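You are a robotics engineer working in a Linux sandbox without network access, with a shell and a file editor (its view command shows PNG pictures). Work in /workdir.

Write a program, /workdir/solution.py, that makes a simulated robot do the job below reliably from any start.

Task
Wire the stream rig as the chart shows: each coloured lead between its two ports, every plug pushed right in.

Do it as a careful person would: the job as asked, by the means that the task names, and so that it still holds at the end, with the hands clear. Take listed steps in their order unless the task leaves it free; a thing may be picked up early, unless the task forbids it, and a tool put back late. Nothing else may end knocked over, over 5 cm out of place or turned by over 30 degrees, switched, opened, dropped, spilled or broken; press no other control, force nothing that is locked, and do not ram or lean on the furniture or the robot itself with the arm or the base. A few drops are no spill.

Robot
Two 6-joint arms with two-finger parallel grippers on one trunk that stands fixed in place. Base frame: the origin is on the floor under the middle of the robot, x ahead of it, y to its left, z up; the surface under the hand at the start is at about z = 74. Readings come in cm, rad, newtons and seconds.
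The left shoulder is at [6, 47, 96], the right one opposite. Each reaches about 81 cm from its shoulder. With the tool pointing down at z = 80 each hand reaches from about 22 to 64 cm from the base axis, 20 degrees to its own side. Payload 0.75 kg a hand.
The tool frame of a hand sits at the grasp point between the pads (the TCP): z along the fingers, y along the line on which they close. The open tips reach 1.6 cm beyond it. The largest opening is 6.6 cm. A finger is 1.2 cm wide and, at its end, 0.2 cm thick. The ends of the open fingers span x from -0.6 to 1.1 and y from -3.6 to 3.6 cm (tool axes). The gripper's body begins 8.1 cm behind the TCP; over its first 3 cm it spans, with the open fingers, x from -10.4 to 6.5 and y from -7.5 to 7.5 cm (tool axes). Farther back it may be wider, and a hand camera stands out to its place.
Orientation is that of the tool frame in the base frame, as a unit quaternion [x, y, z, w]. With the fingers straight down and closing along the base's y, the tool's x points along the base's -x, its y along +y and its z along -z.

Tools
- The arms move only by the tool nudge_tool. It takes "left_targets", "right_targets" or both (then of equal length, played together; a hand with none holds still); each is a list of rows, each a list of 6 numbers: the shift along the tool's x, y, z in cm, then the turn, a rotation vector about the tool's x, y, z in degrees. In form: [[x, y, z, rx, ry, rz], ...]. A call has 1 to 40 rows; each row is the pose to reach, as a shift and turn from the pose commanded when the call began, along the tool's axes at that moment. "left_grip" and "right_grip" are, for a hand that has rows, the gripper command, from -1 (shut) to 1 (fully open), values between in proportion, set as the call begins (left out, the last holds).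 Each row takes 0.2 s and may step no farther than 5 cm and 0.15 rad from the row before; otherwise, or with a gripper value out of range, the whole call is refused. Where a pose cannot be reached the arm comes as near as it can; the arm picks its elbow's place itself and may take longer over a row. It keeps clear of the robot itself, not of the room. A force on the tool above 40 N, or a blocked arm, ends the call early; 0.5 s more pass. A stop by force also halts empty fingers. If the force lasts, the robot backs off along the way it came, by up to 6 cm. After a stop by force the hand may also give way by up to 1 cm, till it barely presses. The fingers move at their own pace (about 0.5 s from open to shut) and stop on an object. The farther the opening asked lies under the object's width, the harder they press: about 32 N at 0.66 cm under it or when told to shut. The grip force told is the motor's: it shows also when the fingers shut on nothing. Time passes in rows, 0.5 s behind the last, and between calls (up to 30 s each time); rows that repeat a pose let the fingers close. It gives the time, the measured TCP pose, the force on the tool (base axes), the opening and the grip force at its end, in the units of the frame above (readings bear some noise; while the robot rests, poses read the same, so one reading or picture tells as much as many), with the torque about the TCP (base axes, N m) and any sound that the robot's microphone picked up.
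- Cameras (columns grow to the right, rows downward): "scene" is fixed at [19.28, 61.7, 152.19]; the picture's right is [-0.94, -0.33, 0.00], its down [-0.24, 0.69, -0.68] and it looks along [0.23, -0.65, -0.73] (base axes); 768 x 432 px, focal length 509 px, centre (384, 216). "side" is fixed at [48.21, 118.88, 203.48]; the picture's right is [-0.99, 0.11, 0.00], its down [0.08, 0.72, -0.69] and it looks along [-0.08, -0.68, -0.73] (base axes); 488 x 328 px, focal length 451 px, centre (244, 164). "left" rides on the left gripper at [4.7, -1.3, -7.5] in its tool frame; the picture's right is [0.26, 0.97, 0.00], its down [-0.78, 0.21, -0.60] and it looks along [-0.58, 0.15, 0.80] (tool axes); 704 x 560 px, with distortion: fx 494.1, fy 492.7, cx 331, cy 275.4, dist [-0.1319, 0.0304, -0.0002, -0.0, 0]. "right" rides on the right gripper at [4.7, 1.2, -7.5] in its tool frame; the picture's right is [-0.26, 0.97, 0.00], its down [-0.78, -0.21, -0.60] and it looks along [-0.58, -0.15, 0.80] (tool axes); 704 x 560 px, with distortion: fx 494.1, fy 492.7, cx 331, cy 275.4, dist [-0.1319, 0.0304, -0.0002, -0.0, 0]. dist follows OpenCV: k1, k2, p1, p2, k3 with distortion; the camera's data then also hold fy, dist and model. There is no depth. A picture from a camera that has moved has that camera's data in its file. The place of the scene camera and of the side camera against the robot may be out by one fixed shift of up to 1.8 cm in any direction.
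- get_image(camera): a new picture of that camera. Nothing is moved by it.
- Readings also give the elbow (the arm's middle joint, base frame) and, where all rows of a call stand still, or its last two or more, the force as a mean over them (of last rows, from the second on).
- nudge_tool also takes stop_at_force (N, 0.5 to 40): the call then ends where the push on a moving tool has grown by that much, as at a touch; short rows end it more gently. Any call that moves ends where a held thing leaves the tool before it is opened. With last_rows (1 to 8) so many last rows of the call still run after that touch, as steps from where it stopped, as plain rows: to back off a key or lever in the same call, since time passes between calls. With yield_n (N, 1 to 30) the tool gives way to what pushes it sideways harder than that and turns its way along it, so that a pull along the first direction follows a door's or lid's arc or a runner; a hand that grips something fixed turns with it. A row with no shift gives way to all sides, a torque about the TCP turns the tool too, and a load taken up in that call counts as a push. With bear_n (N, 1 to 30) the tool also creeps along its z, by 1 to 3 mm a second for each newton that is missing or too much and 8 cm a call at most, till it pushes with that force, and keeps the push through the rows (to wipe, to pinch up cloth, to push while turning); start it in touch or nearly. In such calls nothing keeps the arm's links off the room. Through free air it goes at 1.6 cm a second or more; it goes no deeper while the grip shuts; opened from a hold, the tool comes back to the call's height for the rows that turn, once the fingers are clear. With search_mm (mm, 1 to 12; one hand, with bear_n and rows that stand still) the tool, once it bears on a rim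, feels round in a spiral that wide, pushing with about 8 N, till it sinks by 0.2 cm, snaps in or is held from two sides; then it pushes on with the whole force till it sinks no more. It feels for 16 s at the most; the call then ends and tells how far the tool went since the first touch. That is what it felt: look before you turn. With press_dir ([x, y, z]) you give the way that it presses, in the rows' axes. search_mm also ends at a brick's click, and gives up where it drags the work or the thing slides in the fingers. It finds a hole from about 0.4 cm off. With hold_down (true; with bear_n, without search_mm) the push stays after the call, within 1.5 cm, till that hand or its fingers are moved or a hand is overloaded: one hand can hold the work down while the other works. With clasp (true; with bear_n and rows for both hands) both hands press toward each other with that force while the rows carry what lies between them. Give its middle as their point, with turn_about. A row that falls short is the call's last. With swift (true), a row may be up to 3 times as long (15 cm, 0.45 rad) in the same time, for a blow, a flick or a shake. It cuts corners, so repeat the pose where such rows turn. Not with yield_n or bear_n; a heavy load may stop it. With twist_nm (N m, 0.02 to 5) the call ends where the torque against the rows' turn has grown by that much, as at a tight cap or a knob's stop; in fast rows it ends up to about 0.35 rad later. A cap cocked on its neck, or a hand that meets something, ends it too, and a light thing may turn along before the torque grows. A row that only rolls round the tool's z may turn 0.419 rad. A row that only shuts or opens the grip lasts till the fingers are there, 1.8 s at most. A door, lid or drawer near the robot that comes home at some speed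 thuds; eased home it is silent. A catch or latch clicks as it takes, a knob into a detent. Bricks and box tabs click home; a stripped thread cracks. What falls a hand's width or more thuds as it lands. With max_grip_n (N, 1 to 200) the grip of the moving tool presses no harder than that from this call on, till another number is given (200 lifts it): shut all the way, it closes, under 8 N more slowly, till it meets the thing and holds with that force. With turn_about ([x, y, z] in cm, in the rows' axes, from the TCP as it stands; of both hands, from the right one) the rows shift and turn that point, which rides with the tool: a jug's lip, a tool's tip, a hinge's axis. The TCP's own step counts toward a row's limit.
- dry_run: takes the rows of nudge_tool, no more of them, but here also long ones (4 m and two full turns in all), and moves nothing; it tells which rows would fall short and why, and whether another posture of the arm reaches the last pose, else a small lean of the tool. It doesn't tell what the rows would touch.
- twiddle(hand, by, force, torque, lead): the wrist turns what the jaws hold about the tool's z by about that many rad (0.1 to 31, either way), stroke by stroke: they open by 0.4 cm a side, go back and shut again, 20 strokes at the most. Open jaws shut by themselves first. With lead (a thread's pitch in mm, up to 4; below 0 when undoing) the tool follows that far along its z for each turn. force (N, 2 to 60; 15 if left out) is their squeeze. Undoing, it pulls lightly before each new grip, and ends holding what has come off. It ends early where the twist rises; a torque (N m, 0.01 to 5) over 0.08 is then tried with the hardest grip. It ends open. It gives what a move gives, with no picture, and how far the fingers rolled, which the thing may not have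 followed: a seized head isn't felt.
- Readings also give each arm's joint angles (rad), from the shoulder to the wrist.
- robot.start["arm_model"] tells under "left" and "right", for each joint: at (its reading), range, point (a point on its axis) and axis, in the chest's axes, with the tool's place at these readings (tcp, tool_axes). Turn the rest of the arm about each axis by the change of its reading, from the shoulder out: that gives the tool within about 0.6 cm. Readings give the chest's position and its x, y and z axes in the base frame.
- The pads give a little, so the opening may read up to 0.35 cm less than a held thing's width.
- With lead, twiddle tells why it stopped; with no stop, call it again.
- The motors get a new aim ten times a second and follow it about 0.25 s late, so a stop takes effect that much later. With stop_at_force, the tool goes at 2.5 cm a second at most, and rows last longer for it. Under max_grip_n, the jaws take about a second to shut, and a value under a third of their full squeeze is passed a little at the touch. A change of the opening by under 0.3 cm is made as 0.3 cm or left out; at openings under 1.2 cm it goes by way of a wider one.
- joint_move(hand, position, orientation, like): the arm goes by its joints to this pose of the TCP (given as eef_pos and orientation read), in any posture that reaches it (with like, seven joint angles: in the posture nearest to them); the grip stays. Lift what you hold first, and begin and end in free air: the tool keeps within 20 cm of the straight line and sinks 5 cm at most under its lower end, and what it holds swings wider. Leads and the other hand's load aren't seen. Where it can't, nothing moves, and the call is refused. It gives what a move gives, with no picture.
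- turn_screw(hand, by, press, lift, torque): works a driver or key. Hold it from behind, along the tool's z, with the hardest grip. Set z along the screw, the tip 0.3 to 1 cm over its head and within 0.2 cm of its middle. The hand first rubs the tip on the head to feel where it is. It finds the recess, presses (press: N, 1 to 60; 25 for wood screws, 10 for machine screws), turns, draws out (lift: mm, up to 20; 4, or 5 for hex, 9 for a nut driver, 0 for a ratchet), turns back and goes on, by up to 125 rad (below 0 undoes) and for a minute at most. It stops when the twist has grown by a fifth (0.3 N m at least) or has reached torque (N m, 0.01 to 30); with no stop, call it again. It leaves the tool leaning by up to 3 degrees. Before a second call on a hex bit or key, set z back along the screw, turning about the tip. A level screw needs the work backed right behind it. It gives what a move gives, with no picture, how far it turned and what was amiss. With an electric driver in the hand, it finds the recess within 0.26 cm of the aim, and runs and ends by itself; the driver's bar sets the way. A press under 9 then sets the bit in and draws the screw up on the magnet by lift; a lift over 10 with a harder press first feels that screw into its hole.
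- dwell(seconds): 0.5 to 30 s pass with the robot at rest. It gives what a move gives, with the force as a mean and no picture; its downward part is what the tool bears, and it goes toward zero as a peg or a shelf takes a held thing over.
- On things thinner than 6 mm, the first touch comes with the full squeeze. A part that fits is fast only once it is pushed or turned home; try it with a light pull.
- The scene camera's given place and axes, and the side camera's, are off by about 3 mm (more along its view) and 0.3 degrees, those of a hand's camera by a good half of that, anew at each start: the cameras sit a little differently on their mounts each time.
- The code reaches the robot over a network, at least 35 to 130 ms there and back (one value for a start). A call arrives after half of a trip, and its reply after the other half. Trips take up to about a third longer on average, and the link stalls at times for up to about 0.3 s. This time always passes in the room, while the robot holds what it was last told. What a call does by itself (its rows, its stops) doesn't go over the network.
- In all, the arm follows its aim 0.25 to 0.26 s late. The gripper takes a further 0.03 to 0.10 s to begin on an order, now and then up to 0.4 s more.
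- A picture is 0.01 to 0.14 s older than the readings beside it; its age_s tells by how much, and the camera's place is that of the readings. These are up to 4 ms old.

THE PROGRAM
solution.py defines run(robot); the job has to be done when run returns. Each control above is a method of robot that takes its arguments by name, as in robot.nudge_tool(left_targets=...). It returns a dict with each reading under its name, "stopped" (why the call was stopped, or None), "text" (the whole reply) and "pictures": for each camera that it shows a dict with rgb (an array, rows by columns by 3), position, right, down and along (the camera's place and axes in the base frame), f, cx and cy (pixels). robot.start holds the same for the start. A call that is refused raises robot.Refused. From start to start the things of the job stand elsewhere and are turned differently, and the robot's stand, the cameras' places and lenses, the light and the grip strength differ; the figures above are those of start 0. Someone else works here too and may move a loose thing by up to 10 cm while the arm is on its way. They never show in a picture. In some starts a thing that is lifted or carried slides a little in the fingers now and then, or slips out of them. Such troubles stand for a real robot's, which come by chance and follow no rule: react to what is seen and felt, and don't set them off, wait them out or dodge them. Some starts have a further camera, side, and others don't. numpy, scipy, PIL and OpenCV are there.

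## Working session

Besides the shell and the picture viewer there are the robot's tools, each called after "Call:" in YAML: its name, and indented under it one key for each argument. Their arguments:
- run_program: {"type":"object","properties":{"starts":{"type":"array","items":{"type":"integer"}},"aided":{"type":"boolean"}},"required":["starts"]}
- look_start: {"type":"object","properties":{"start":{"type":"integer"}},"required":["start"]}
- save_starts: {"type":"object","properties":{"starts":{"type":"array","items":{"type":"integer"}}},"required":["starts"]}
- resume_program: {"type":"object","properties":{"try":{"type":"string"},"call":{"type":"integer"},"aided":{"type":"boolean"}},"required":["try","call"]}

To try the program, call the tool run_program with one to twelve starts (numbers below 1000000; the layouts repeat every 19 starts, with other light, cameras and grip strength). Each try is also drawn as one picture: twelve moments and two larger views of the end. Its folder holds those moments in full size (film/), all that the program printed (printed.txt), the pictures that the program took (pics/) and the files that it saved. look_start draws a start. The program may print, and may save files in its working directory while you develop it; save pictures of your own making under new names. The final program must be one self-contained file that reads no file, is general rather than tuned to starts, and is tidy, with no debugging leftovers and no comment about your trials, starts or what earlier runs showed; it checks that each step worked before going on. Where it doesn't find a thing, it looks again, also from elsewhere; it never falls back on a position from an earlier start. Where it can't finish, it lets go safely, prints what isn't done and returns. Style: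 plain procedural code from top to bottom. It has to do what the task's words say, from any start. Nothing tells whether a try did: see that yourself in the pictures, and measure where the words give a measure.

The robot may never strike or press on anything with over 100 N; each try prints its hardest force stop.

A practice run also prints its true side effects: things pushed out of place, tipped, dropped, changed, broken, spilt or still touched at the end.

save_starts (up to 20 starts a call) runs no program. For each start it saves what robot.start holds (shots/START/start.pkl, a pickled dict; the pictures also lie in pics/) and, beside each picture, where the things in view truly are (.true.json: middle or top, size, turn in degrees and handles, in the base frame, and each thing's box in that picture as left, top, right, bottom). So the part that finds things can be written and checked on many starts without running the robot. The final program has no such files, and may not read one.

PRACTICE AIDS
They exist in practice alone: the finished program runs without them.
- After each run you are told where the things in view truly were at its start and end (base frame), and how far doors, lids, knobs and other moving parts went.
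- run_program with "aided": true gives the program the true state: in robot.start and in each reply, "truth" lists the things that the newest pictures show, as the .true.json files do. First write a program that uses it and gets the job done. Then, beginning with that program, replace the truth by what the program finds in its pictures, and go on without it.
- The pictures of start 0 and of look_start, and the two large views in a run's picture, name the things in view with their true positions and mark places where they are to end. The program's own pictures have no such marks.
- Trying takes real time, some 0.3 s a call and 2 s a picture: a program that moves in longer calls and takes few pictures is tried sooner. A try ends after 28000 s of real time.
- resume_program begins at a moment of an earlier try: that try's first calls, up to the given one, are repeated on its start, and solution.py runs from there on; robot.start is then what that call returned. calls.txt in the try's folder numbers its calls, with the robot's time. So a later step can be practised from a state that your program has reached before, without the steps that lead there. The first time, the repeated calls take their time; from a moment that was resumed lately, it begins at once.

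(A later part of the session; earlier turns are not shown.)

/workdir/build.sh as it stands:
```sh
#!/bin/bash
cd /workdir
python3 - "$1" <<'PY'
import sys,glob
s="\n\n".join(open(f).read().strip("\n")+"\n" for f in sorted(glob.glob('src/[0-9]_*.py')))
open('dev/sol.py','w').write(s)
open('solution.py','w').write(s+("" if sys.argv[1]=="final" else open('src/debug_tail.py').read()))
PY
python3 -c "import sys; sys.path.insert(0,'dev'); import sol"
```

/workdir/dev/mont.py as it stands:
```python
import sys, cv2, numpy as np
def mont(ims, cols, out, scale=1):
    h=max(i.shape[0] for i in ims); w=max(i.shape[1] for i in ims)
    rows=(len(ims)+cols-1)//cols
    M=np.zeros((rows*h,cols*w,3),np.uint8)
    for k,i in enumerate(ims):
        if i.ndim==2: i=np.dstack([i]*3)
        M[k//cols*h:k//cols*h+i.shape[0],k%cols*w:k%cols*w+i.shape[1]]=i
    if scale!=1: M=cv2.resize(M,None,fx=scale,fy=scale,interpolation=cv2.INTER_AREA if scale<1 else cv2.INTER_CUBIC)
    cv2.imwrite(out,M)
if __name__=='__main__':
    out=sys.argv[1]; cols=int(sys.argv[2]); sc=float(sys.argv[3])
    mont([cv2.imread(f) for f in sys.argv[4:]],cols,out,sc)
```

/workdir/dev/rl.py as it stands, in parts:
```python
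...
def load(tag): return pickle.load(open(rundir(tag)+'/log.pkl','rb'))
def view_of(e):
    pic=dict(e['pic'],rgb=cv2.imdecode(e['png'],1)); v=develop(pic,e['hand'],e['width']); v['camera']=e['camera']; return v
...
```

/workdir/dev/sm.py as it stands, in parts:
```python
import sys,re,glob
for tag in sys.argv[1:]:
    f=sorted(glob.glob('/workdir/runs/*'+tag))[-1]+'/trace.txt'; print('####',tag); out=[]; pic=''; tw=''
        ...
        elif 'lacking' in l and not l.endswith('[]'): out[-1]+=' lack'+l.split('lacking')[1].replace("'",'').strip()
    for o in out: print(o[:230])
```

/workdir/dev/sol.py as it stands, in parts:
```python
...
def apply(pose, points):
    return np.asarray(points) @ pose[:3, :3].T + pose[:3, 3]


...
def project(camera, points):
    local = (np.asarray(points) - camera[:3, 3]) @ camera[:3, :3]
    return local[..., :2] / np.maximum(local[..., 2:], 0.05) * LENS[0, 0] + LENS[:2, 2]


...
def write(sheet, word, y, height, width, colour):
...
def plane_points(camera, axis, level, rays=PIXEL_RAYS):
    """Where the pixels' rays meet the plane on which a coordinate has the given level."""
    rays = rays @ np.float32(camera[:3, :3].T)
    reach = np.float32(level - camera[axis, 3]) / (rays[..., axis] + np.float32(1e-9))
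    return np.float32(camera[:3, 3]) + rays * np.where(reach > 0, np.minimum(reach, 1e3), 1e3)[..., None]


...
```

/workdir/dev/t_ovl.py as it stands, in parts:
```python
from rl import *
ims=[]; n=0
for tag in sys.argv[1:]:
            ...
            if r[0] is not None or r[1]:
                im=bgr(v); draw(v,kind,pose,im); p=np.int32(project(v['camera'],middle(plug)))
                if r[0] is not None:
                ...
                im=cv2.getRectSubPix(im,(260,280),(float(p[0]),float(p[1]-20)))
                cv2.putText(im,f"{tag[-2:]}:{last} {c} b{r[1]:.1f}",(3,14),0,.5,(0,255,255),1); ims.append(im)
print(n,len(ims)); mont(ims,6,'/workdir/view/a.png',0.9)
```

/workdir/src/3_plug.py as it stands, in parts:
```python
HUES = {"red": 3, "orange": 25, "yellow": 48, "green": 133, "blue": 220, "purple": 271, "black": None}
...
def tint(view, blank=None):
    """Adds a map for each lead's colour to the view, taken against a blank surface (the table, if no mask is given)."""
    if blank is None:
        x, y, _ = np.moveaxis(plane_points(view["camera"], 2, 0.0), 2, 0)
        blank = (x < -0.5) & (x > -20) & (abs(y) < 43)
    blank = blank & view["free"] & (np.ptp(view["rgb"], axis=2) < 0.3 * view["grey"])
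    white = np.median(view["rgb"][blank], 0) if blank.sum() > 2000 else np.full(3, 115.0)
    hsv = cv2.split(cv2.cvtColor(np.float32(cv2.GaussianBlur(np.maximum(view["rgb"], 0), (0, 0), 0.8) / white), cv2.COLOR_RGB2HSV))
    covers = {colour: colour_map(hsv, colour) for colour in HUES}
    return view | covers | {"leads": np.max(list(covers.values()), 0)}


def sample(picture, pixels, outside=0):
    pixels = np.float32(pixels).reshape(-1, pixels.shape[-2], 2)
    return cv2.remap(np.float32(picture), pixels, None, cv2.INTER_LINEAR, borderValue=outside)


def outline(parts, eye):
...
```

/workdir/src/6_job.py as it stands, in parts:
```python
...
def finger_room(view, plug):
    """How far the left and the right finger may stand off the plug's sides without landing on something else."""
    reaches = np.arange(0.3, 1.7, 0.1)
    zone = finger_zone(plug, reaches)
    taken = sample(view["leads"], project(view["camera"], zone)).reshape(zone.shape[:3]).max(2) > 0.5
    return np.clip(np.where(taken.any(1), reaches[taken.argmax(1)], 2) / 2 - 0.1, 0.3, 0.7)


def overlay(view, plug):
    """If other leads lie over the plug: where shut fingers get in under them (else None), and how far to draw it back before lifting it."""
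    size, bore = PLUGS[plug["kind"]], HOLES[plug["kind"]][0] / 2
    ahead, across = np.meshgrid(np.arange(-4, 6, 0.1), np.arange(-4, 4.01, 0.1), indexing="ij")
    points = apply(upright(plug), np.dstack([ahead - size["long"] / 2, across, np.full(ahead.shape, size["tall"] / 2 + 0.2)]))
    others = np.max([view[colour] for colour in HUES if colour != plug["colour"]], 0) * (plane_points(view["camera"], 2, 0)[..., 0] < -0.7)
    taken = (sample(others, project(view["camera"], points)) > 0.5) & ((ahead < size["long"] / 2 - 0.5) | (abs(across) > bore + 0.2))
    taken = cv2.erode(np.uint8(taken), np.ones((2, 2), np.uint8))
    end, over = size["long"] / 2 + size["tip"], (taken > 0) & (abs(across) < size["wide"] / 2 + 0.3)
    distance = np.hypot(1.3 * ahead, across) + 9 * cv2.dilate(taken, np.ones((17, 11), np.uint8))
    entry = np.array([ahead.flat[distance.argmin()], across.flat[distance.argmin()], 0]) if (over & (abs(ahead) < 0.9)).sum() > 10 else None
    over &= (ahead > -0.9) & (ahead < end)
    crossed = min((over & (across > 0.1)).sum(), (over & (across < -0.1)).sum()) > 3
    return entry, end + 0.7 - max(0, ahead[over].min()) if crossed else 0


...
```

View /workdir/view/a.png

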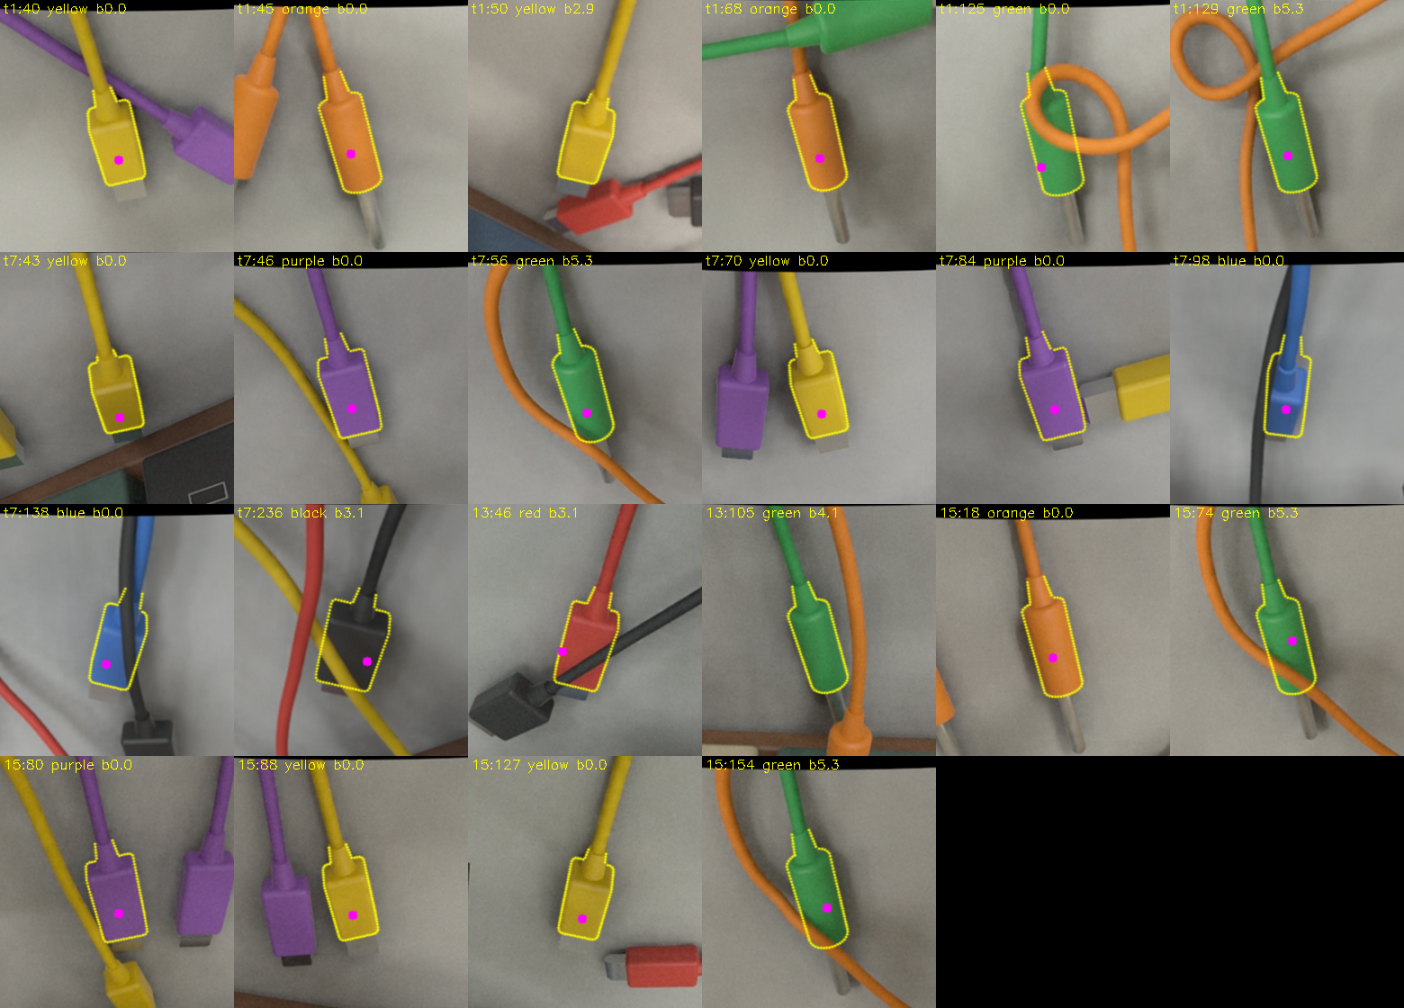

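```bash
cd /workdir; python3 - <<'EOF'
p='src/6_job.py'; s=open(p).read()
s=s.replace('''    taken = (sample(others, project''','''    others = cv2.morphologyEx(others * (view[plug["colour"]] < 0.5), cv2.MORPH_OPEN, np.ones((7, 7), np.uint8))
    taken = (sample(others, project''')
s=s.replace('''    taken = cv2.erode(np.uint8(taken), np.ones((2, 2), np.uint8))
''','')
s=s.replace("(taken > 0) & (abs(across)","taken & (abs(across)").replace("cv2.dilate(taken, np.ones((17, 11)","cv2.dilate(np.uint8(taken), np.ones((17, 11)")
open(p,'w').write(s)
EOF
./build.sh dbg; cd dev; sed -i "s/im=bgr(v); draw(v,kind,pose,im);/im=bgr(v); im[v['black']>.5]=(90,0,0); draw(v,kind,pose,im);/; s/a.png',0.9/a.png',0.7/" t_ovl.py; python3 t_ovl.py 019_start1 019_start7 019_start13 019_start15
```

```text
104 21
```

View /workdir/view/a.png

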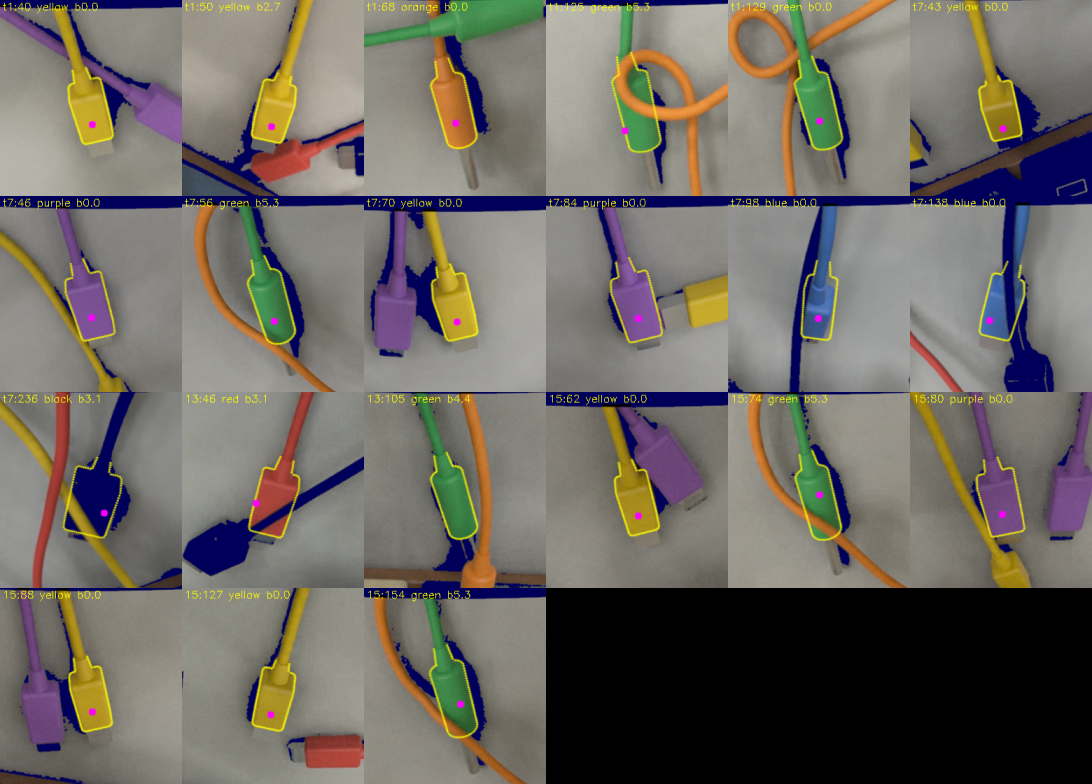

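```bash
cd /workdir; python3 - <<'EOF'
p='src/3_plug.py'; s=open(p).read()
s=s.replace('''    return view | covers | {"leads": np.max(list(covers.values()), 0)}
''','''    return view | covers | {"leads": np.max(list(covers.values()), 0)}


def obstacles(view, colours):
    """Where leads of these colours surely are, shadows and the rig left out."""
    sure = np.any([view[colour] > (0.9 if colour == "black" else 0.5) for colour in colours], 0)
    return cv2.morphologyEx(np.uint8(sure & (plane_points(view["camera"], 2, 0)[..., 0] < -0.7)), cv2.MORPH_OPEN, np.ones((4, 4), np.uint8))
''')
open(p,'w').write(s)
p='src/6_job.py'; s=open(p).read()
import re
s=re.sub(r'    others = np.max\(\[view\[colour\].*\n    others = cv2.morph.*\n','    others = obstacles(view, set(HUES) - {plug["colour"]})\n',s)
s=s.replace('taken = sample(view["leads"], project(view["camera"], zone))','taken = sample(obstacles(view, HUES), project(view["camera"], zone))')
open(p,'w').write(s)
EOF
./build.sh dbg; cd dev; sed -i "s/im\[v\['black'\]>.5\]/im[obstacles(v,['black'])>0]/; s/a.png',0.7/a.png',0.6/" t_ovl.py; python3 t_ovl.py 019_start1 019_start7 019_start13 019_start15
```

```text
104 9
```

View /workdir/view/a.png

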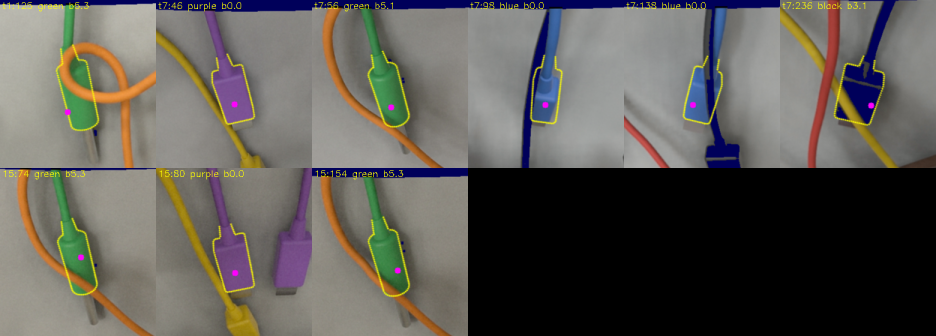

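```bash
cd /workdir; python3 - <<'EOF'
p='src/3_plug.py'; s=open(p).read()
import re
s=re.sub(r'    sure = np.any.*\n    return cv2.morph.*\n','''    deep = cv2.dilate(cv2.erode(np.uint8(view["black"] > 0.8), np.ones((3, 3), np.uint8)), np.ones((9, 9), np.uint8))
    found = np.any([view[colour] * (deep if colour == "black" else 1) > 0.5 for colour in colours], 0)
    return cv2.morphologyEx(np.uint8(found & (plane_points(view["camera"], 2, 0)[..., 0] < -0.7)), cv2.MORPH_OPEN, np.ones((5, 5), np.uint8))
''',s)
open(p,'w').write(s)
EOF
./build.sh dbg; cd dev; python3 t_ovl.py 019_start1 019_start7 019_start13 019_start15
```

```text
104 20
```

View /workdir/view/a.png

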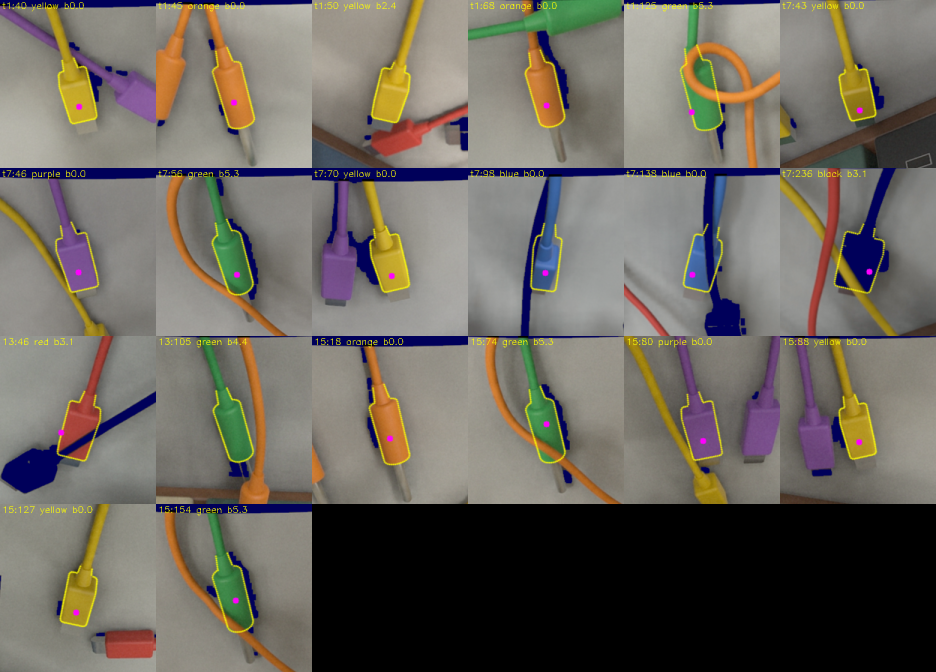

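```bash
cd /workdir/dev; cat > t_b2.py <<'EOF'
from rl import *
for tag,ks in (('019_start1',(40,68,45)),('019_start7',(70,56,98,138,236)),('019_start13',(46,105)),('019_start15',(88,74,18))):
    L=load(tag)
    for k in ks:
        e=L[k]; v=tint(view_of(e)); kind,pose,_=e['fits'][-1]; p=np.int32(project(v['camera'],apply(pose,[-1.4,0,0])))
        x,y,_=np.moveaxis(plane_points(v['camera'],2,0.),2,0); blank=(x<-.5)&(x>-20)&v['free']&(np.ptp(v['rgb'],axis=2)<.3*v['grey']); w=np.median(v['rgb'][blank],0)
        hsv=cv2.cvtColor(np.float32(cv2.GaussianBlur(np.maximum(v['rgb'],0),(0,0),.8)/w),cv2.COLOR_RGB2HSV)
        m=np.zeros(x.shape,bool); m[max(0,p[1]-60):p[1]+45,p[0]-60:p[0]+60]=1; m&=(cv2.erode(np.uint8(v['black']>.5),np.ones((5,5)))>0)&v['free']
        print(tag[-2:],k,m.sum(),'val',np.percentile(hsv[...,2][m],[5,25,50,75,95]) if m.any() else '', 'sat',np.percentile(hsv[...,1][m],[25,50,75]) if m.any() else '', w)
EOF
python3 t_b2.py
```

```text
t1 40 548 val [0.3  0.37 0.42 0.45 0.48] sat [0.03 0.05 0.06] [131.94 129.66 117.56]
t1 68 817 val [0.34 0.39 0.43 0.47 0.51] sat [0.18 0.21 0.23] [114.9  112.84 102.47]
t1 45 21 val [0.4  0.41 0.41 0.44 0.45] sat [0.12 0.13 0.14] [134.   131.73 120.02]
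t7 70 1587 val [0.28 0.34 0.39 0.43 0.48] sat [0.03 0.06 0.09] [115.34 113.51 109.28]
t7 56 906 val [0.39 0.42 0.44 0.47 0.5 ] sat [0.09 0.1  0.11] [106.74 103.72  98.51]
t7 98 1057 val [0.22 0.23 0.25 0.26 0.27] sat [0.02 0.02 0.04] [119.99 121.26 119.14]
t7 138 1140 val [0.19 0.23 0.27 0.31 0.48] sat [0.02 0.03 0.05] [122.25 123.36 120.91]
t7 236 4966 val [0.19 0.24 0.26 0.29 0.43] sat [0.03 0.09 0.11] [95.66 96.13 94.02]
13 46 1209 val [0.23 0.29 0.32 0.35 0.41] sat [0.03 0.05 0.07] [103.13 104.98  99.36]
13 105 0 val  sat  [102.36 100.53  92.58]
15 88 678 val [0.39 0.42 0.43 0.46 0.49] sat [0.03 0.04 0.06] [100.01  96.16  86.41]
15 74 736 val [0.38 0.41 0.44 0.47 0.49] sat [0.1  0.11 0.13] [118.21 113.99 103.11]
15 18 241 val [0.37 0.39 0.4  0.43 0.45] sat [0.2  0.22 0.25] [115.62 111.28 100.67]
```

```bash
cd /workdir; python3 - <<'EOF'
p='src/3_plug.py'; s=open(p).read()
s=s.replace('''{"leads": np.max(list(covers.values()), 0)}''','''{"leads": np.max(list(covers.values()), 0), "dark": np.uint8((hsv[2] < 0.34) & (hsv[1] < 0.2))}''')
s=s.replace('np.uint8(view["black"] > 0.8)','view["dark"]')
open(p,'w').write(s)
EOF
./build.sh dbg; cd dev; sed -i 's/^print(n,len(ims));/print(n,len(ims),got);/; s/^ims=\[\]; n=0/ims=[]; n=0; got=[]/; s/; ims.append(im)/; ims.append(im); got.append((tag[-2:],last,r[0] is not None,round(float(r[1]),1)))/' t_ovl.py; python3 t_ovl.py 019_start1 019_start7 019_start13 019_start15
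```

```text
104 11 [('t1', 125, True, 5.3), ('t7', 46, True, 0.0), ('t7', 56, True, 5.1), ('t7', 98, True, 0.0), ('t7', 138, True, 0.0), ('t7', 236, True, 3.1), ('13', 46, True, 3.1), ('13', 105, False, 4.4), ('15', 74, True, 5.3), ('15', 80, True, 0.0), ('15', 154, True, 5.3)]
```

Call:
run_program:
  starts: [0,1,2,3]

```text
start 0: the program ran to its end; ended at 1751 s after 1125 calls; force stops 5, the hardest at 57 N; side effects: none; picture: runs/020_start0/film.png
truly, at the start (base frame, cm): blue lead middle [37.8, 27.3, 74.3]; blue plug middle [48.5, 27.7, 74.7], turned -102.0 degrees; blue plug middle [47.5, 22.6, 74.7], turned -102.0 degrees; red lead middle [40.6, 9.5, 74.4]; red plug middle [48.3, 16.6, 74.5], turned -61.0 degrees; red plug middle [50.5, 11.9, 74.5], turned -60.0 degrees; black lead middle [33.3, 8.4, 74.6]; black plug middle [40.7, 15.9, 74.6], turned -58.0 degrees; black plug middle [42.4, 11.4, 74.7], turned -51.0 degrees; purple lead middle [34.3, 6.1, 74.5]; purple plug middle [43.9, 2.6, 74.6], turned -126.0 degrees; purple plug middle [41.9, -1.0, 74.6], turned -119.0 degrees; yellow lead middle [39.6, -10.2, 74.3]; yellow plug middle [49.6, -7.0, 74.7], turned -87.0 degrees; yellow plug middle [49.9, -12.1, 74.7], turned -87.0 degrees; orange lead middle [36.6, -17.0, 74.3]
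truly, at the end (base frame, cm): blue lead middle [44.9, 25.3, 77.5]; blue plug middle [52.5, 37.2, 78.0], turned -90.0 degrees; blue plug middle [52.3, 16.5, 78.0], turned -95.0 degrees; red lead middle [45.8, 14.2, 77.7]; red plug middle [52.2, 22.3, 78.1], turned -88.0 degrees; red plug middle [52.2, 1.6, 78.0], turned -91.0 degrees; black lead middle [45.5, 24.5, 77.4]; black plug middle [51.8, 32.6, 78.0], turned -86.0 degrees; black plug middle [52.2, 26.7, 78.0], turned -89.0 degrees; purple lead middle [32.9, 9.2, 74.8]; purple plug middle [42.3, 5.9, 74.9], turned -121.0 degrees; purple plug middle [40.8, 2.3, 75.1], turned -115.0 degrees; yellow lead middle [42.9, 6.9, 75.9]; yellow plug middle [52.3, 11.9, 78.1], turned -85.0 degrees; yellow plug middle [52.6, 6.0, 78.0], turned -89.0 degrees; orange lead middle [43.4, -23.2, 75.3]
Not done: CONSOLE VIDEO, MINI PC USB 2, INTERFACE USB, INTERFACE PHONES (last trouble: the black plug is not where it was seen).
real 2494s cpu 255s pics 266 rss 394

start 1: the program ran to its end; ended at 809 s after 614 calls; force stops 1, the hardest at 45 N; side effects: none; picture: runs/020_start1/film.png
truly, at the start (base frame, cm): blue lead middle [33.4, 28.0, 74.3]; blue plug middle [44.0, 26.2, 74.7], turned -114.0 degrees; blue plug middle [41.9, 21.4, 74.7], turned -114.0 degrees; red lead middle [34.5, 16.2, 74.3]; red plug middle [44.5, 13.5, 74.5], turned -120.0 degrees; red plug middle [41.9, 9.0, 74.5], turned -120.0 degrees; black lead middle [30.7, 0.1, 74.3]; black plug middle [40.4, 3.3, 74.6], turned -86.0 degrees; black plug middle [40.8, -1.9, 74.6], turned -86.0 degrees; purple lead middle [29.0, -11.3, 74.3]; purple plug middle [38.5, -7.1, 74.5], turned -81.0 degrees; purple plug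 middle [39.4, -12.3, 74.5], turned -81.0 degrees; yellow lead middle [30.2, -23.5, 74.3]; yellow plug middle [38.7, -17.5, 74.7], turned -67.0 degrees; yellow plug middle [40.1, -21.1, 74.7], turned -63.0 degrees; orange lead middle [28.7, -33.0, 74.7]
truly, at the end (base frame, cm): blue lead middle [38.6, 16.8, 76.7]; blue plug middle [47.6, 27.2, 78.0], turned -89.0 degrees; blue plug middle [47.6, 6.4, 78.0], turned -90.0 degrees; red lead middle [38.8, 2.1, 76.4]; red plug middle [47.2, 12.4, 77.9], turned -89.0 degrees; red plug middle [47.2, -8.4, 78.0], turned -90.0 degrees; black lead middle [37.5, 19.8, 76.2]; black plug middle [47.2, 22.8, 78.0], turned -90.0 degrees; black plug middle [47.2, 16.8, 78.0], turned -90.0 degrees; purple lead middle [37.3, -15.8, 76.2]; purple plug middle [47.2, -12.8, 78.0], turned -90.0 degrees; purple plug middle [47.2, -18.8, 78.0], turned -90.0 degrees; yellow lead middle [37.7, -1.0, 76.1]; yellow plug middle [47.6, 2.0, 78.0], turned -90.0 degrees; yellow plug middle [47.6, -4.0, 78.0], turned -90.0 degrees; orange lead middle [39.5, -34.6, 77.7]
Every plug was seen to be home in its port.
real 1288s cpu 93s pics 114 rss 310

start 2: the program ran to its end; ended at 1453 s after 961 calls; force stops 2, the hardest at 58 N; side effects: none; picture: runs/020_start2/film.png
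truly, at the start (base frame, cm): blue lead middle [34.5, 26.9, 74.3]; blue plug middle [45.0, 28.6, 74.7], turned -95.0 degrees; blue plug middle [44.6, 23.4, 74.7], turned -95.0 degrees; red lead middle [39.9, 16.7, 74.3]; red plug middle [50.3, 16.5, 74.5], turned -106.0 degrees; red plug middle [48.9, 11.5, 74.5], turned -106.0 degrees; black lead middle [39.3, 3.1, 74.3]; black plug middle [49.5, 3.5, 74.6], turned -103.0 degrees; black plug middle [48.4, -1.6, 74.6], turned -103.0 degrees; purple lead middle [33.9, -11.0, 74.3]; purple plug middle [44.1, -8.0, 74.5], turned -84.0 degrees; purple plug middle [43.9, -13.6, 74.8], turned -90.0 degrees; yellow lead middle [40.5, -16.6, 74.4]; yellow plug middle [50.7, -18.8, 74.7], turned -117.0 degrees; yellow plug middle [48.4, -23.5, 74.7], turned -117.0 degrees; orange lead middle [35.6, -32.0, 74.3]
truly, at the end (base frame, cm): blue lead middle [43.6, 16.8, 76.7]; blue plug middle [52.6, 27.2, 78.0], turned -89.0 degrees; blue plug middle [52.6, 6.4, 78.0], turned -90.0 degrees; red lead middle [43.7, 2.2, 76.6]; red plug middle [52.1, 12.3, 78.0], turned -86.0 degrees; red plug middle [52.1, -8.2, 78.0], turned -96.0 degrees; black lead middle [42.6, 19.0, 76.1]; black plug middle [52.2, 22.8, 78.0], turned -90.0 degrees; black plug middle [52.2, 16.8, 78.0], turned -90.0 degrees; purple lead middle [42.3, -15.4, 76.0]; purple plug middle [52.2, -12.8, 77.9], turned -90.0 degrees; purple plug middle [52.1, -18.6, 78.0], turned -95.0 degrees; yellow lead middle [39.4, 0.7, 75.8]; yellow plug middle [35.0, 10.3, 75.0], turned 162.0 degrees; yellow plug middle [52.5, -3.9, 78.0], turned -93.0 degrees; orange lead middle [44.4, -33.7, 77.0]
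Not done: ROUTER LAN 2 (last trouble: the yellow plug is not where it was seen).
real 2042s cpu 207s pics 220 rss 372

start 3: the program ran to its end; ended at 1415 s after 980 calls; force stops 2, the hardest at 64 N; side effects: none; picture: runs/020_start3/film.png
truly, at the start (base frame, cm): blue lead middle [34.9, 37.3, 74.3]; blue plug middle [45.3, 34.6, 74.7], turned -118.0 degrees; blue plug middle [42.8, 30.0, 74.7], turned -118.0 degrees; red lead middle [33.3, 17.5, 74.3]; red plug middle [43.5, 19.4, 74.5], turned -94.0 degrees; red plug middle [43.1, 14.2, 74.5], turned -94.0 degrees; black lead middle [26.1, 9.2, 74.4]; black plug middle [36.5, 10.1, 74.6], turned -100.0 degrees; black plug middle [35.1, 4.1, 74.7], turned -105.0 degrees; purple lead middle [36.1, 3.9, 74.3]; purple plug middle [46.5, 4.3, 74.5], turned -102.0 degrees; purple plug middle [45.4, -0.8, 74.5], turned -102.0 degrees; yellow lead middle [33.6, -4.3, 74.3]; yellow plug middle [43.8, -6.4, 74.7], turned -116.0 degrees; yellow plug middle [41.6, -11.1, 74.7], turned -116.0 degrees; orange lead middle [28.6, -20.6, 74.3]
truly, at the end (base frame, cm): blue lead middle [36.7, 31.1, 75.3]; blue plug middle [47.5, 32.2, 78.0], turned -90.0 degrees; blue plug middle [46.3, 28.0, 74.7], turned -92.0 degrees; red lead middle [38.7, 7.0, 76.8]; red plug middle [47.2, 17.4, 77.9], turned -90.0 degrees; red plug middle [47.2, -3.4, 78.0], turned -90.0 degrees; black lead middle [37.2, 24.7, 75.3]; black plug middle [46.4, 27.8, 77.1], turned -92.0 degrees; black plug middle [47.0, 21.9, 77.8], turned -93.0 degrees; purple lead middle [37.3, -10.5, 76.0]; purple plug middle [47.2, -7.8, 77.9], turned -90.0 degrees; purple plug middle [47.2, -13.8, 77.9], turned -90.0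 degrees; yellow lead middle [37.6, 3.6, 76.1]; yellow plug middle [47.6, 7.0, 78.0], turned -89.0 degrees; yellow plug middle [47.5, 1.0, 78.0], turned -89.0 degrees; orange lead middle [38.2, -30.0, 76.5]
Not done: CONSOLE VIDEO, ROUTER LAN 1 (last trouble: the blue plug is not where it was seen).
real 1971s cpu 213s pics 271 rss 382
```

```bash
cd /workdir/dev; python3 sm.py 020_start0 020_start1 | cut -c1-170 | awk '{k=$0; sub(/^[0-9]+s /,"",k); sub(/#[0-9]+/,"",k); gsub(/\[[0-9]+:/,"[",k); if(k!=p) print; p=k}'
```

```text
#### 020_start0
35s Yl(-4.4,-8.9,5;0.99)>-11,4,54 #0 KR-1 PR2 r25
64s Bl(-5.4,25.8,-11;0.99) #1 KP-2 KR-1 PR2 l10 +
97s Yr(-3.7,-13.5,-15;0.99)>-11,-6,-24 #2 KR-1 PR2 r15
121s Gl(-17.5,-28.6,-30;0.98) #3 KR-1 PR2 r20 +
162s Gr(-18.0,-30.4,-88;0.99) #4 KP-2 KR-1 PR2 r15 +
202s Or(-8.4,-23.8,-14;0.98) #5 KP-2 KR-1 PR2 r15 +
240s Ol(-3.4,-15.6,38;0.74) #6 KP-2 KR-1 GO-1 PR2 ov 38 0.0,0.0 5.3 r25 [38:stopped in row 2 (right hand): the]
259s Ol(-3.4,-15.6,37;0.73) #7 KP-2 KR-1 GO-1 PR2 ov 41 0.0,0.0 5.3 r25 [41:stopped in row 4 (right hand): the]
276s Ol(-3.4,-15.6,38;0.75) #8 KP-2 KR-1 GO-1 PR2 TUG
298s Ol(-4.2,-13.5,39;0.65) #9 KP-2 KR-1 GO-2 PR2 ov 46 0.0,0.0 0.0 r20 [46:stopped in row 2 (right hand): the]
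321s Yl(-8.7,2.7,7;0.99)>-7,6,29 #10 KP-2 KR-1 GO-2 PR2 l15
345s Rl(-5.4,14.6,28;0.99)>-9,26,50 #11 KP-4 KR-3 GO-2 PR2 PY-2 ov 52 0.0,0.0 0.0 l15
371s Pl(-11.1,4.6,-48;0.85)>-9,16,41 #12 KP-2 KR2 BR-1 GO-2 PR2 l15
398s Yr(-8.6,-3.1,-46;0.98) #13 KY-2 BR-1 GO-2 PR1 PY2 RY-1 l20 +
438s Rr(-3.0,10.5,-5;0.99)>-7,18,-9 #14 KP-2 KR2 KY-2 BR-1 GO-2 PR1 PY1 RY-1 l15
464s Kl(-12.6,17.5,9;0.87) #15 KP-2 KR2 KY-2 BR-1 GO-2 PY1 RY-1 l15 +
499s Pr(-17.6,10.2,-77;0.72)>-11,0,-54 #16 KB-1 KP-2 KR2 KY1 BR-1 GO-2 PY2 RY-1 ov 71 -0.4,-1.0 3.1 l10
534s Kr(-9.2,17.7,-1;0.86)>-7,24,-27 #17 KB1 KP-2 KR2 KY1 BR-1 GO-2 RY-1 ov 74 0.0,0.0 0.0 l10
562s Yl(-3.7,17.8,31;0.99) #18 KB1 KP-2 KR2 GO-2 RY-1 l20 - +
612s Rl(-5.6,36.3,33;0.78) #19 KB1 KP-2 KR2 GO-2 PY-1 ov 84 -0.1,-1.0 3.1 l20 [84:stopped in row 2 (left hand): the ]
630s Kr(-6.4,23.4,-1;0.97)>-13,12,-60 #20 KB-1 KP-2 KR2 BR-2 GO-2 PY1 l10
655s Pr(-15.2,8.5,-61;0.85)>-11,-2,-54 #21 KB-1 KP-1 KR1 BR-2 GO-2 PY-1 ov 90 0.3,0.0 3.1 l10 far5
688s Pl(-6.4,13.6,-2;0.99)>-11,5,0 #22 KB-1 KP-1 KR1 BR-2 GO-2 PY-2 l15 far5
716s Rl(-6.2,37.9,44;0.98) #23 KB-1 KR1 BR-2 GO-2 PY-1 l40 far5
744s Rl(-6.9,33.7,3;0.92) #24 KB-1 KR1 BR-3 GO-2 PY-3 ov 99 0.0,-0.1 0.0 l10 [99:stopped in row 1 (left hand): the ] far5
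760s Rr(-4.2,18.7,-39;0.99)>-9,18,-50 #25 KB-1 KR1 BR-3 GO-2 PY-1 l20 far5
788s Rl(-7.0,34.6,3;0.89)>-7,24,12 #26 KB-1 KR1 BR-3 GO-2 PY-1 ov 105 0.2,-0.3 0.0 l10 [105:was not gripped properly] far5
809s Ol(-4.0,-13.4,38;0.72) #27 KB-1 KR1 BR-3 GO-2 PY-1 ov 108 0.0,0.0 0.0 r25 [108:was not gripped properly] far5
835s Br(-4.2,26.0,-24;0.99) #28 KB-1 KR1 BR-3 GO-2 PY-1 l10 + gap5=0.33 far5
870s Kr(-4.2,9.6,-53;0.78) #29 KB1 KR-1 KY1 BR-4 GO-2 PY-1 l40 [116:was not gripped properly] far4 far5
890s Pr(-12.9,0.0,-29;0.94)>-11,-8,-38 #30 KB-1 KR1 BR-4 GO-2 PY-2 [119:is not where it was seen] far4 far5
903s Pr(-12.9,0.0,-29;0.69)>-11,-8,-38 #31 KB-1 KR1 BR-4 GO-2 PY-2 [122:is not where it was seen] far4 far5 lack[purple] gap8=None gap8=None lack[purple] gap9=None gap9=N
956s Rl(-6.1,33.5,48;0.62)>-7,25,25 #32 KB-1 KR1 BR-4 GO-2 TUG far0 gap0=None gap0=None far4 far5 lack[purple] gap8=None gap8=None lack[purple] gap9=None gap9=None lack[p
1038s Kr(-4.8,12.8,-30;0.62) #33 KB-1 BR-4 GO-2 l15 [145:was not gripped properly] far4 far5 lack[purple] gap8=None gap8=None lack[purple] gap9=None gap9=None lack[purple
1099s Kr(-4.9,12.3,-33;0.62) #34 KB1 BR-4 GO-2 TUG far4 far5 lack[purple] gap8=None gap8=None lack[purple] gap9=None gap9=None lack[purple] lack[purple] lack[purple] lack
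1158s Rr(-2.1,19.1,8;0.62) #35 KB-1 GO-2 [166:is not where it was seen] far4 far5 lack[purple] gap8=None gap8=None lack[purple] gap9=None gap9=None lack[purple] lack[purp
1213s Kr(-8.6,10.3,-53;0.62) #36 KB-1 BR-4 GO-2 l15 + far4 far5 lack[purple] gap8=None gap8=None lack[purple] gap9=None gap9=None lack[purple] lack[purple] lack[purple] l
1288s Rl(-13.1,29.1,35;0.80) #37 KR3 BR-3 GO-2 ov 190 0.0,-0.5 0.0 l15 [190:was not gripped properly] far4 far5 lack[purple] gap8=None gap8=None lack[purple] gap9=None ga
1347s Bl(-14.0,37.1,57;0.62) #38 KR2 BR-3 GO-2 ov 201 0.0,0.0 0.0 l15 + far4 far5 lack[purple] gap8=None gap8=None lack[purple] gap9=None gap9=None lack[purple] lack[purp
1429s Rl(-6.2,33.8,25;0.62) #39 KR2 BR-3 GO-2 ov 214 0.0,-0.2 0.0 l45 far4 far5 lack[purple] gap8=None gap8=None lack[purple] gap9=None gap9=None lack[purple] lack[purple
1496s Rl(-7.5,31.0,26;0.83) #40 KR2 BR-3 GO-2 ov 225 0.0,0.0 0.0 l15 + far1 gap1=None gap1=None far4 far5 lack[purple] gap8=None gap8=None lack[purple] gap9=None gap9=Non
1579s Rr(-10.9,11.2,-99;0.62) #41 BR-1 GO-2 l35 - + far4 far5 lack[purple] gap8=None gap8=None lack[purple] gap9=None gap9=None lack[purple] lack[purple] lack[purple] lac
1682s Kl(-1.0,31.5,4;0.62) #42 BR-3 GO-2 RY2 [255:is not where it was seen] far4 far5 lack[black, purple] gap8=None gap8=None lack[black, purple] gap9=None gap9=None lack
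1736s Ol(-4.1,-13.7,-140;0.65) #43 BR-3 GO-2 RY2 TUG
#### 020_start1
36s Rl(-4.2,21.5,-30;0.99) #0  l15 - +
86s Ol(-11.0,-22.5,24;0.98) #1  r0 - - gap11=0.16
133s push_again 11 0.15622663927018277 #1  gap11=0.16 r15 +
152s Or(-7.6,-26.1,-77;0.98)>-7,-30,-44 #2  ov 30 1.6 r25
175s Gl(-5.0,-32.8,-8;0.74) #3  r0 +
217s Or(-5.5,-26.5,-58;0.97) #4  r10 +
255s Gr(-11.2,-28.1,-58;0.62) #5 GO1 ov 43 -0.5,-0.6 5.3 r10 [43:was not gripped properly]
275s Gr(-6.9,-26.3,-42;0.96) #6 GO-1 r0
298s Gr(-7.3,-26.6,-41;0.91) #7 GO-1 r10 +
340s Rr(-3.2,14.9,-8;0.99)>-13,1,-60 #8 GO-1 l15
369s Bl(-4.9,34.3,-24;0.98) #9 GO-1 l10 +
405s Br(-4.9,28.1,-18;0.98)>-12,18,-60 #10 GO-1 l10
432s Kl(-8.3,11.3,4;0.89) #11 BR1 GO-1 l15 +
470s Kr(-11.5,15.9,-60;0.81) #12 KB-1 KR-1 BR1 GO-1 l15 +
510s Br(-12.2,20.3,-66;0.98) #13 BR1 GO-1 l10 +
549s Yl(-10.2,-9.5,23;0.99) #14 BR1 GO-1 r35 +
597s Yr(-10.5,-6.8,-56;0.98) #15 BR1 GO-1 RY-1 r15 +
640s Pr(-9.4,-4.3,9;0.99) #16 BR1 GO-1 RY-1 r15 [90:stopped in row 6 (right hand): the]
659s Pr(-9.2,-5.7,7;0.99) #17 BR1 GO-1 RY-1 r15 +
696s Pl(-9.1,0.3,46;0.98) #18 BR1 GO-1 RY-1 r15 +
735s Rr(-14.1,6.2,-72;0.98) #19 BR1 GO-1 RY-1 r10 - +
```

View /workdir/runs/020_start1/film.png

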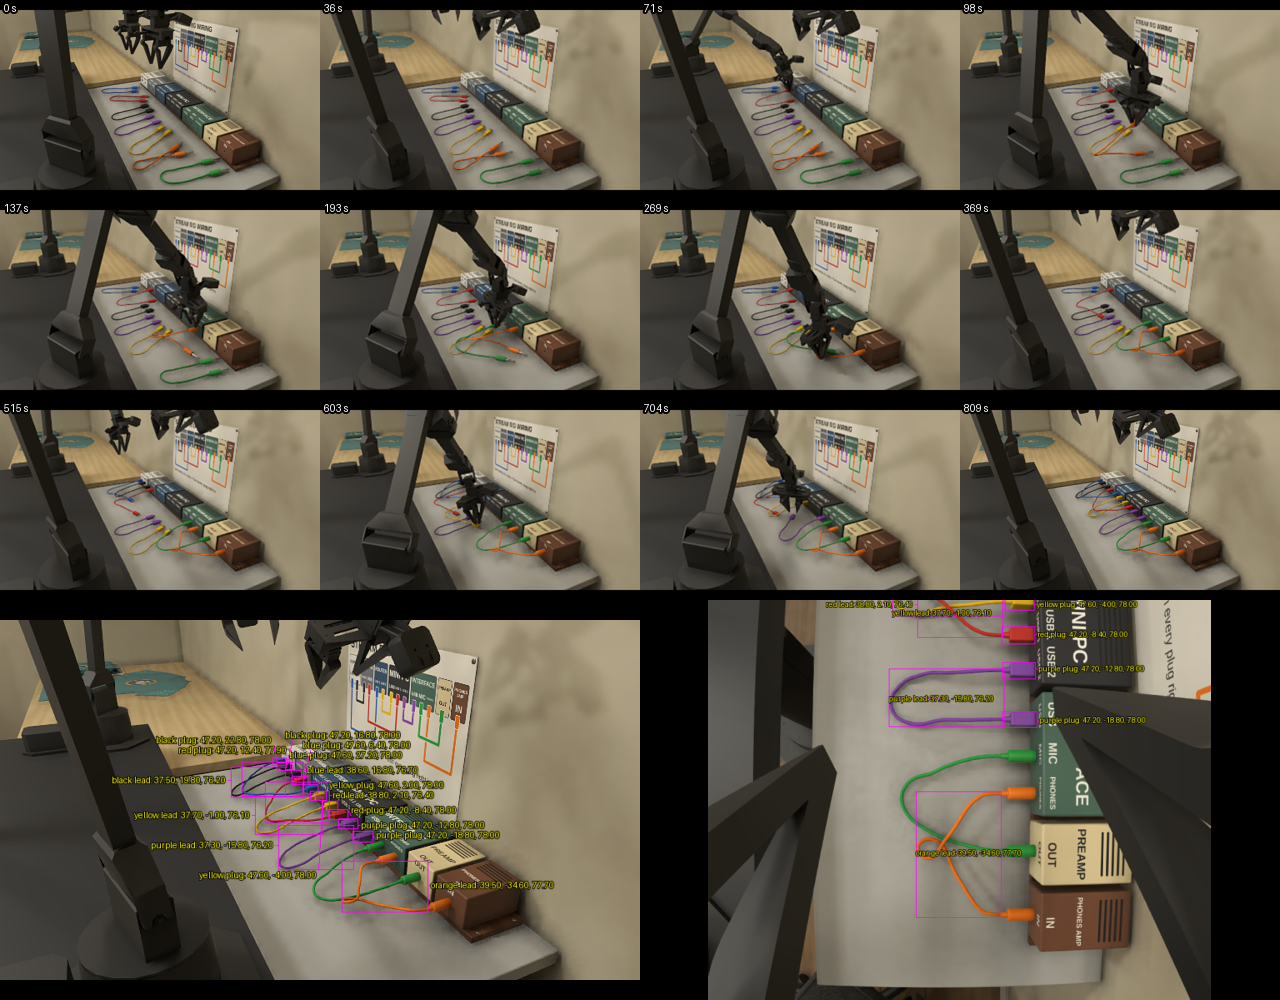

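```bash
cd /workdir/dev; python3 - <<'EOF'
s=open('sm.py').read()
s=s.replace("for o in out: print(o[:230])","""for o in out[:N]:
        w=[]; [w.append(x) for x in o.split() if x not in w or x in '+-']
        print(re.sub(r' gap\\d+=None',' g0',' '.join(w)).replace('was not gripped properly','grip').replace('is not where it was seen','gone').replace('stopped in row','stop').replace(' hand): the','')[:170])""")
s=s.replace("for tag in sys.argv[1:]:","import os; N=int(os.environ.get('N',30))\nfor tag in sys.argv[1:]:")
open('sm.py','w').write(s)
EOF
N=27 python3 sm.py 020_start2 020_start3
```

```text
#### 020_start2
36s Rr(-4.8,19.5,-16;0.99)>-11,9,-54 #0 PY-2 l15
65s Yl(-3.2,-10.6,-26;0.99)>-7,-8,14 #1 KR1 PY-2 r20
93s Bl(-8.9,36.6,-6;0.99) #2 KR1 PY-2 l10 +
130s Pr(-12.5,-1.3,17;0.76) #3 KR1 PY-2 r15 [23:grip]
150s Gl(-12.0,-29.5,8;0.98) #4 KR1 PY-2 r0 +
190s Ol(-9.0,-20.1,7;0.98) #5 KR1 PY-2 r10 +
230s Or(-5.2,-27.2,-19;0.98) #6 KR1 PY-2 r10 +
270s Gr(-12.8,-30.4,-69;0.81) #7 KR1 GO-1 PY-2 ov 41 -0.3,1.0 5.3 r15 [41:slipped out]
302s Gr(-10.6,-30.4,-62;0.86) #8 KR1 GO1 PY-2 ov 44 0.0,0.0 0.0 r15 +
347s Yr(-9.4,-13.4,-28;0.99)>-7,-21,-42 #9 KR1 GO1 PY-2 r15
370s Pr(-10.1,-7.1,27;0.99) #10 KR1 GO1 GY1 OY1 PY-2 r15
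394s Pl(-11.9,0.0,47;0.98) #11 KR1 GO1 GY1 OY1 PY-1 r15 - +
445s Rr(-11.1,9.9,-12;0.99) #12 KR1 GO1 GY1 OY1 PY-1 r45 - +
500s Rl(-11.3,16.3,59;0.99) #13 GO1 GY1 OY1 PY-1 l15 - +
554s Br(-4.2,28.9,-14;0.99)>-12,18,-60 #14 GO1 GY1 OY1 PY-1 l15
579s Kl(-4.1,11.5,-13;0.93) #15 BR1 GO1 GY1 OY1 PY-1 l20 +
618s Kr(-7.6,13.4,-42;0.98) #16 KB-1 KR1 BR1 GO1 GY1 OY1 PY-1 l15 +
660s Br(-12.2,18.7,-68;0.99) #17 BR1 GO1 GY1 OY1 PY-1 l20 - +
720s Yr(-8.1,-23.2,-36;0.99) #18 BR1 GO1 GY1 OY1 PY-1 r30 +
764s Pr(-5.3,-13.0,-30;0.99) #19 BR1 GO1 PY1 RY1 r15 +
803s Yl(-3.0,-6.9,-37;0.97)>-11,10,37 #20 BR1 GO1 PY1 RY-1 ov 106 0.3,-0.7 3.1 r30 [106:stop 2 (right] far8
824s Yl(-2.8,-5.8,-35;0.98)>-12,20,60 #21 BR1 GO1 PY-2 RY-1 ov 109 0.1,-0.2 0.0 r30 [109:stop 2 (right] far8 g0
851s Yl(-3.1,-5.0,-38;0.97)>-12,20,60 #22 BR1 GO1 PY-1 RY1 TUG
870s Pl(-4.7,2.2,25;0.82) #23 BR1 GO1 PR-1 PY-1 RY1 r15 + g0 far7
917s Rr(-4.6,-5.3,-61;0.98) #24 BR1 GO1 PR1 PY-1 RY-1 [123:gone]
924s Rr(-4.5,-5.2,-61;0.74) #25 BR1 GO1 PR1 PY-1 RY1 [126:gone] lack[red] g0
955s Rr(-2.5,-6.0,-58;0.79) #26 BR1 GO1 PR1 PY-1 RY1 TUG
#### 020_start3
36s Gl(-13.5,-30.9,-13;0.98) #0 KP1 r0 +
75s Gr(-14.7,-29.6,-70;0.98) #1 KP1 r15 +
114s Or(-12.2,-23.4,-22;0.96) #2 KP1 ov 22 0.0,0.0 0.0 r10 [23:sits badly in the fingers]
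146s Or(-9.2,-35.5,-11;0.98) #3 KP1 GO-1 r0 +
183s Ol(-10.1,-21.8,52;0.96) #4 KP1 GO-1 ov 31 0.0,0.0 0.0 r0 +
228s Kr(-13.6,7.0,-14;0.94)>-11,0,-37 #5 KP1 GO-1 l15
253s Yl(-5.1,-3.3,-25;0.99) #6 GO-1 l35 [39:stop 6 (left ]
276s Yl(-5.0,-3.1,-29;0.99) #7 GO-1 l30 - +
334s Yr(-7.0,-7.5,-49;0.99)>-11,0,-54 #8 KY-1 GO-1 r15
356s Pr(-3.3,2.2,-15;0.98) #9 KP1 KY-1 GO-1 r35 - +
408s Yr(-13.6,-8.6,-78;0.83) #10 KP-1 KY-1 GO-1 PY-1 ov 59 0.5,-0.6 3.1 l30 +
458s Pl(-2.1,6.6,35;0.98) #11 KP-1 GO-1 PY1 r40 [64:stop 3 (right] far6 gap6=0.72
476s Pl(-2.1,6.6,35;0.98) #12 KP-1 GO-1 PY1 ov 68 0.0,-0.3 0.0 r40
504s push_again 6 0.7214508652902119 #12 KP-1 GO-1 PY1 g0
518s Yr(-13.9,-3.4,-74;0.98) #13 KP-1 KY-1 GO-1 PY1 l25 +
564s Pl(-12.5,3.5,64;0.86) #14 KP-1 GO-1 PY2 ov 78 -0.4,-0.7 3.1 r15 [78:grip]
586s Pl(-14.6,5.1,72;0.86) #15 KP-1 GO-1 PY-1 ov 81 0.3,0.2 3.1 r15
618s Pl(-12.1,4.3,53;0.79) #16 KP-1 GO-1 PY1 ov 84 0.3,0.5 3.1 r15 [84:grip]
641s Pl(-11.2,3.0,48;0.94) #17 KP-1 GO-1 ov 87 0.0,0.0 0.0 r15
669s Pl(-10.4,1.5,48;0.98) #18 KP-1 GO-1 r15 +
709s Bl(-3.6,37.7,-29;0.98) #19 GO-1 l10 +
747s Kl(-9.5,13.1,16;0.93) #20 GO-1 l15 +
781s Kr(-15.2,4.0,-97;0.86) #21 KB-2 KY-2 GO-1 l15 - +
834s Rl(-5.3,22.4,-4;0.99) #22 KB-2 GO-1 l15 + gap2=0.28
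867s Rr(-3.0,15.9,-1;0.99) #23 KB-2 GO-1 l45 +
912s Br(-2.8,31.2,0;0.62) #24 KB-2 GO-1 RY2 ov 122 0.0,0.7 3.1 l10 [122:stop 4 (left ] far1 g0 lack[black]
948s Br(-2.6,31.0,-2;0.62) #25 GO-1 RY2 [133:gone] lack[black, blue] g0 g0 lack[black]
```

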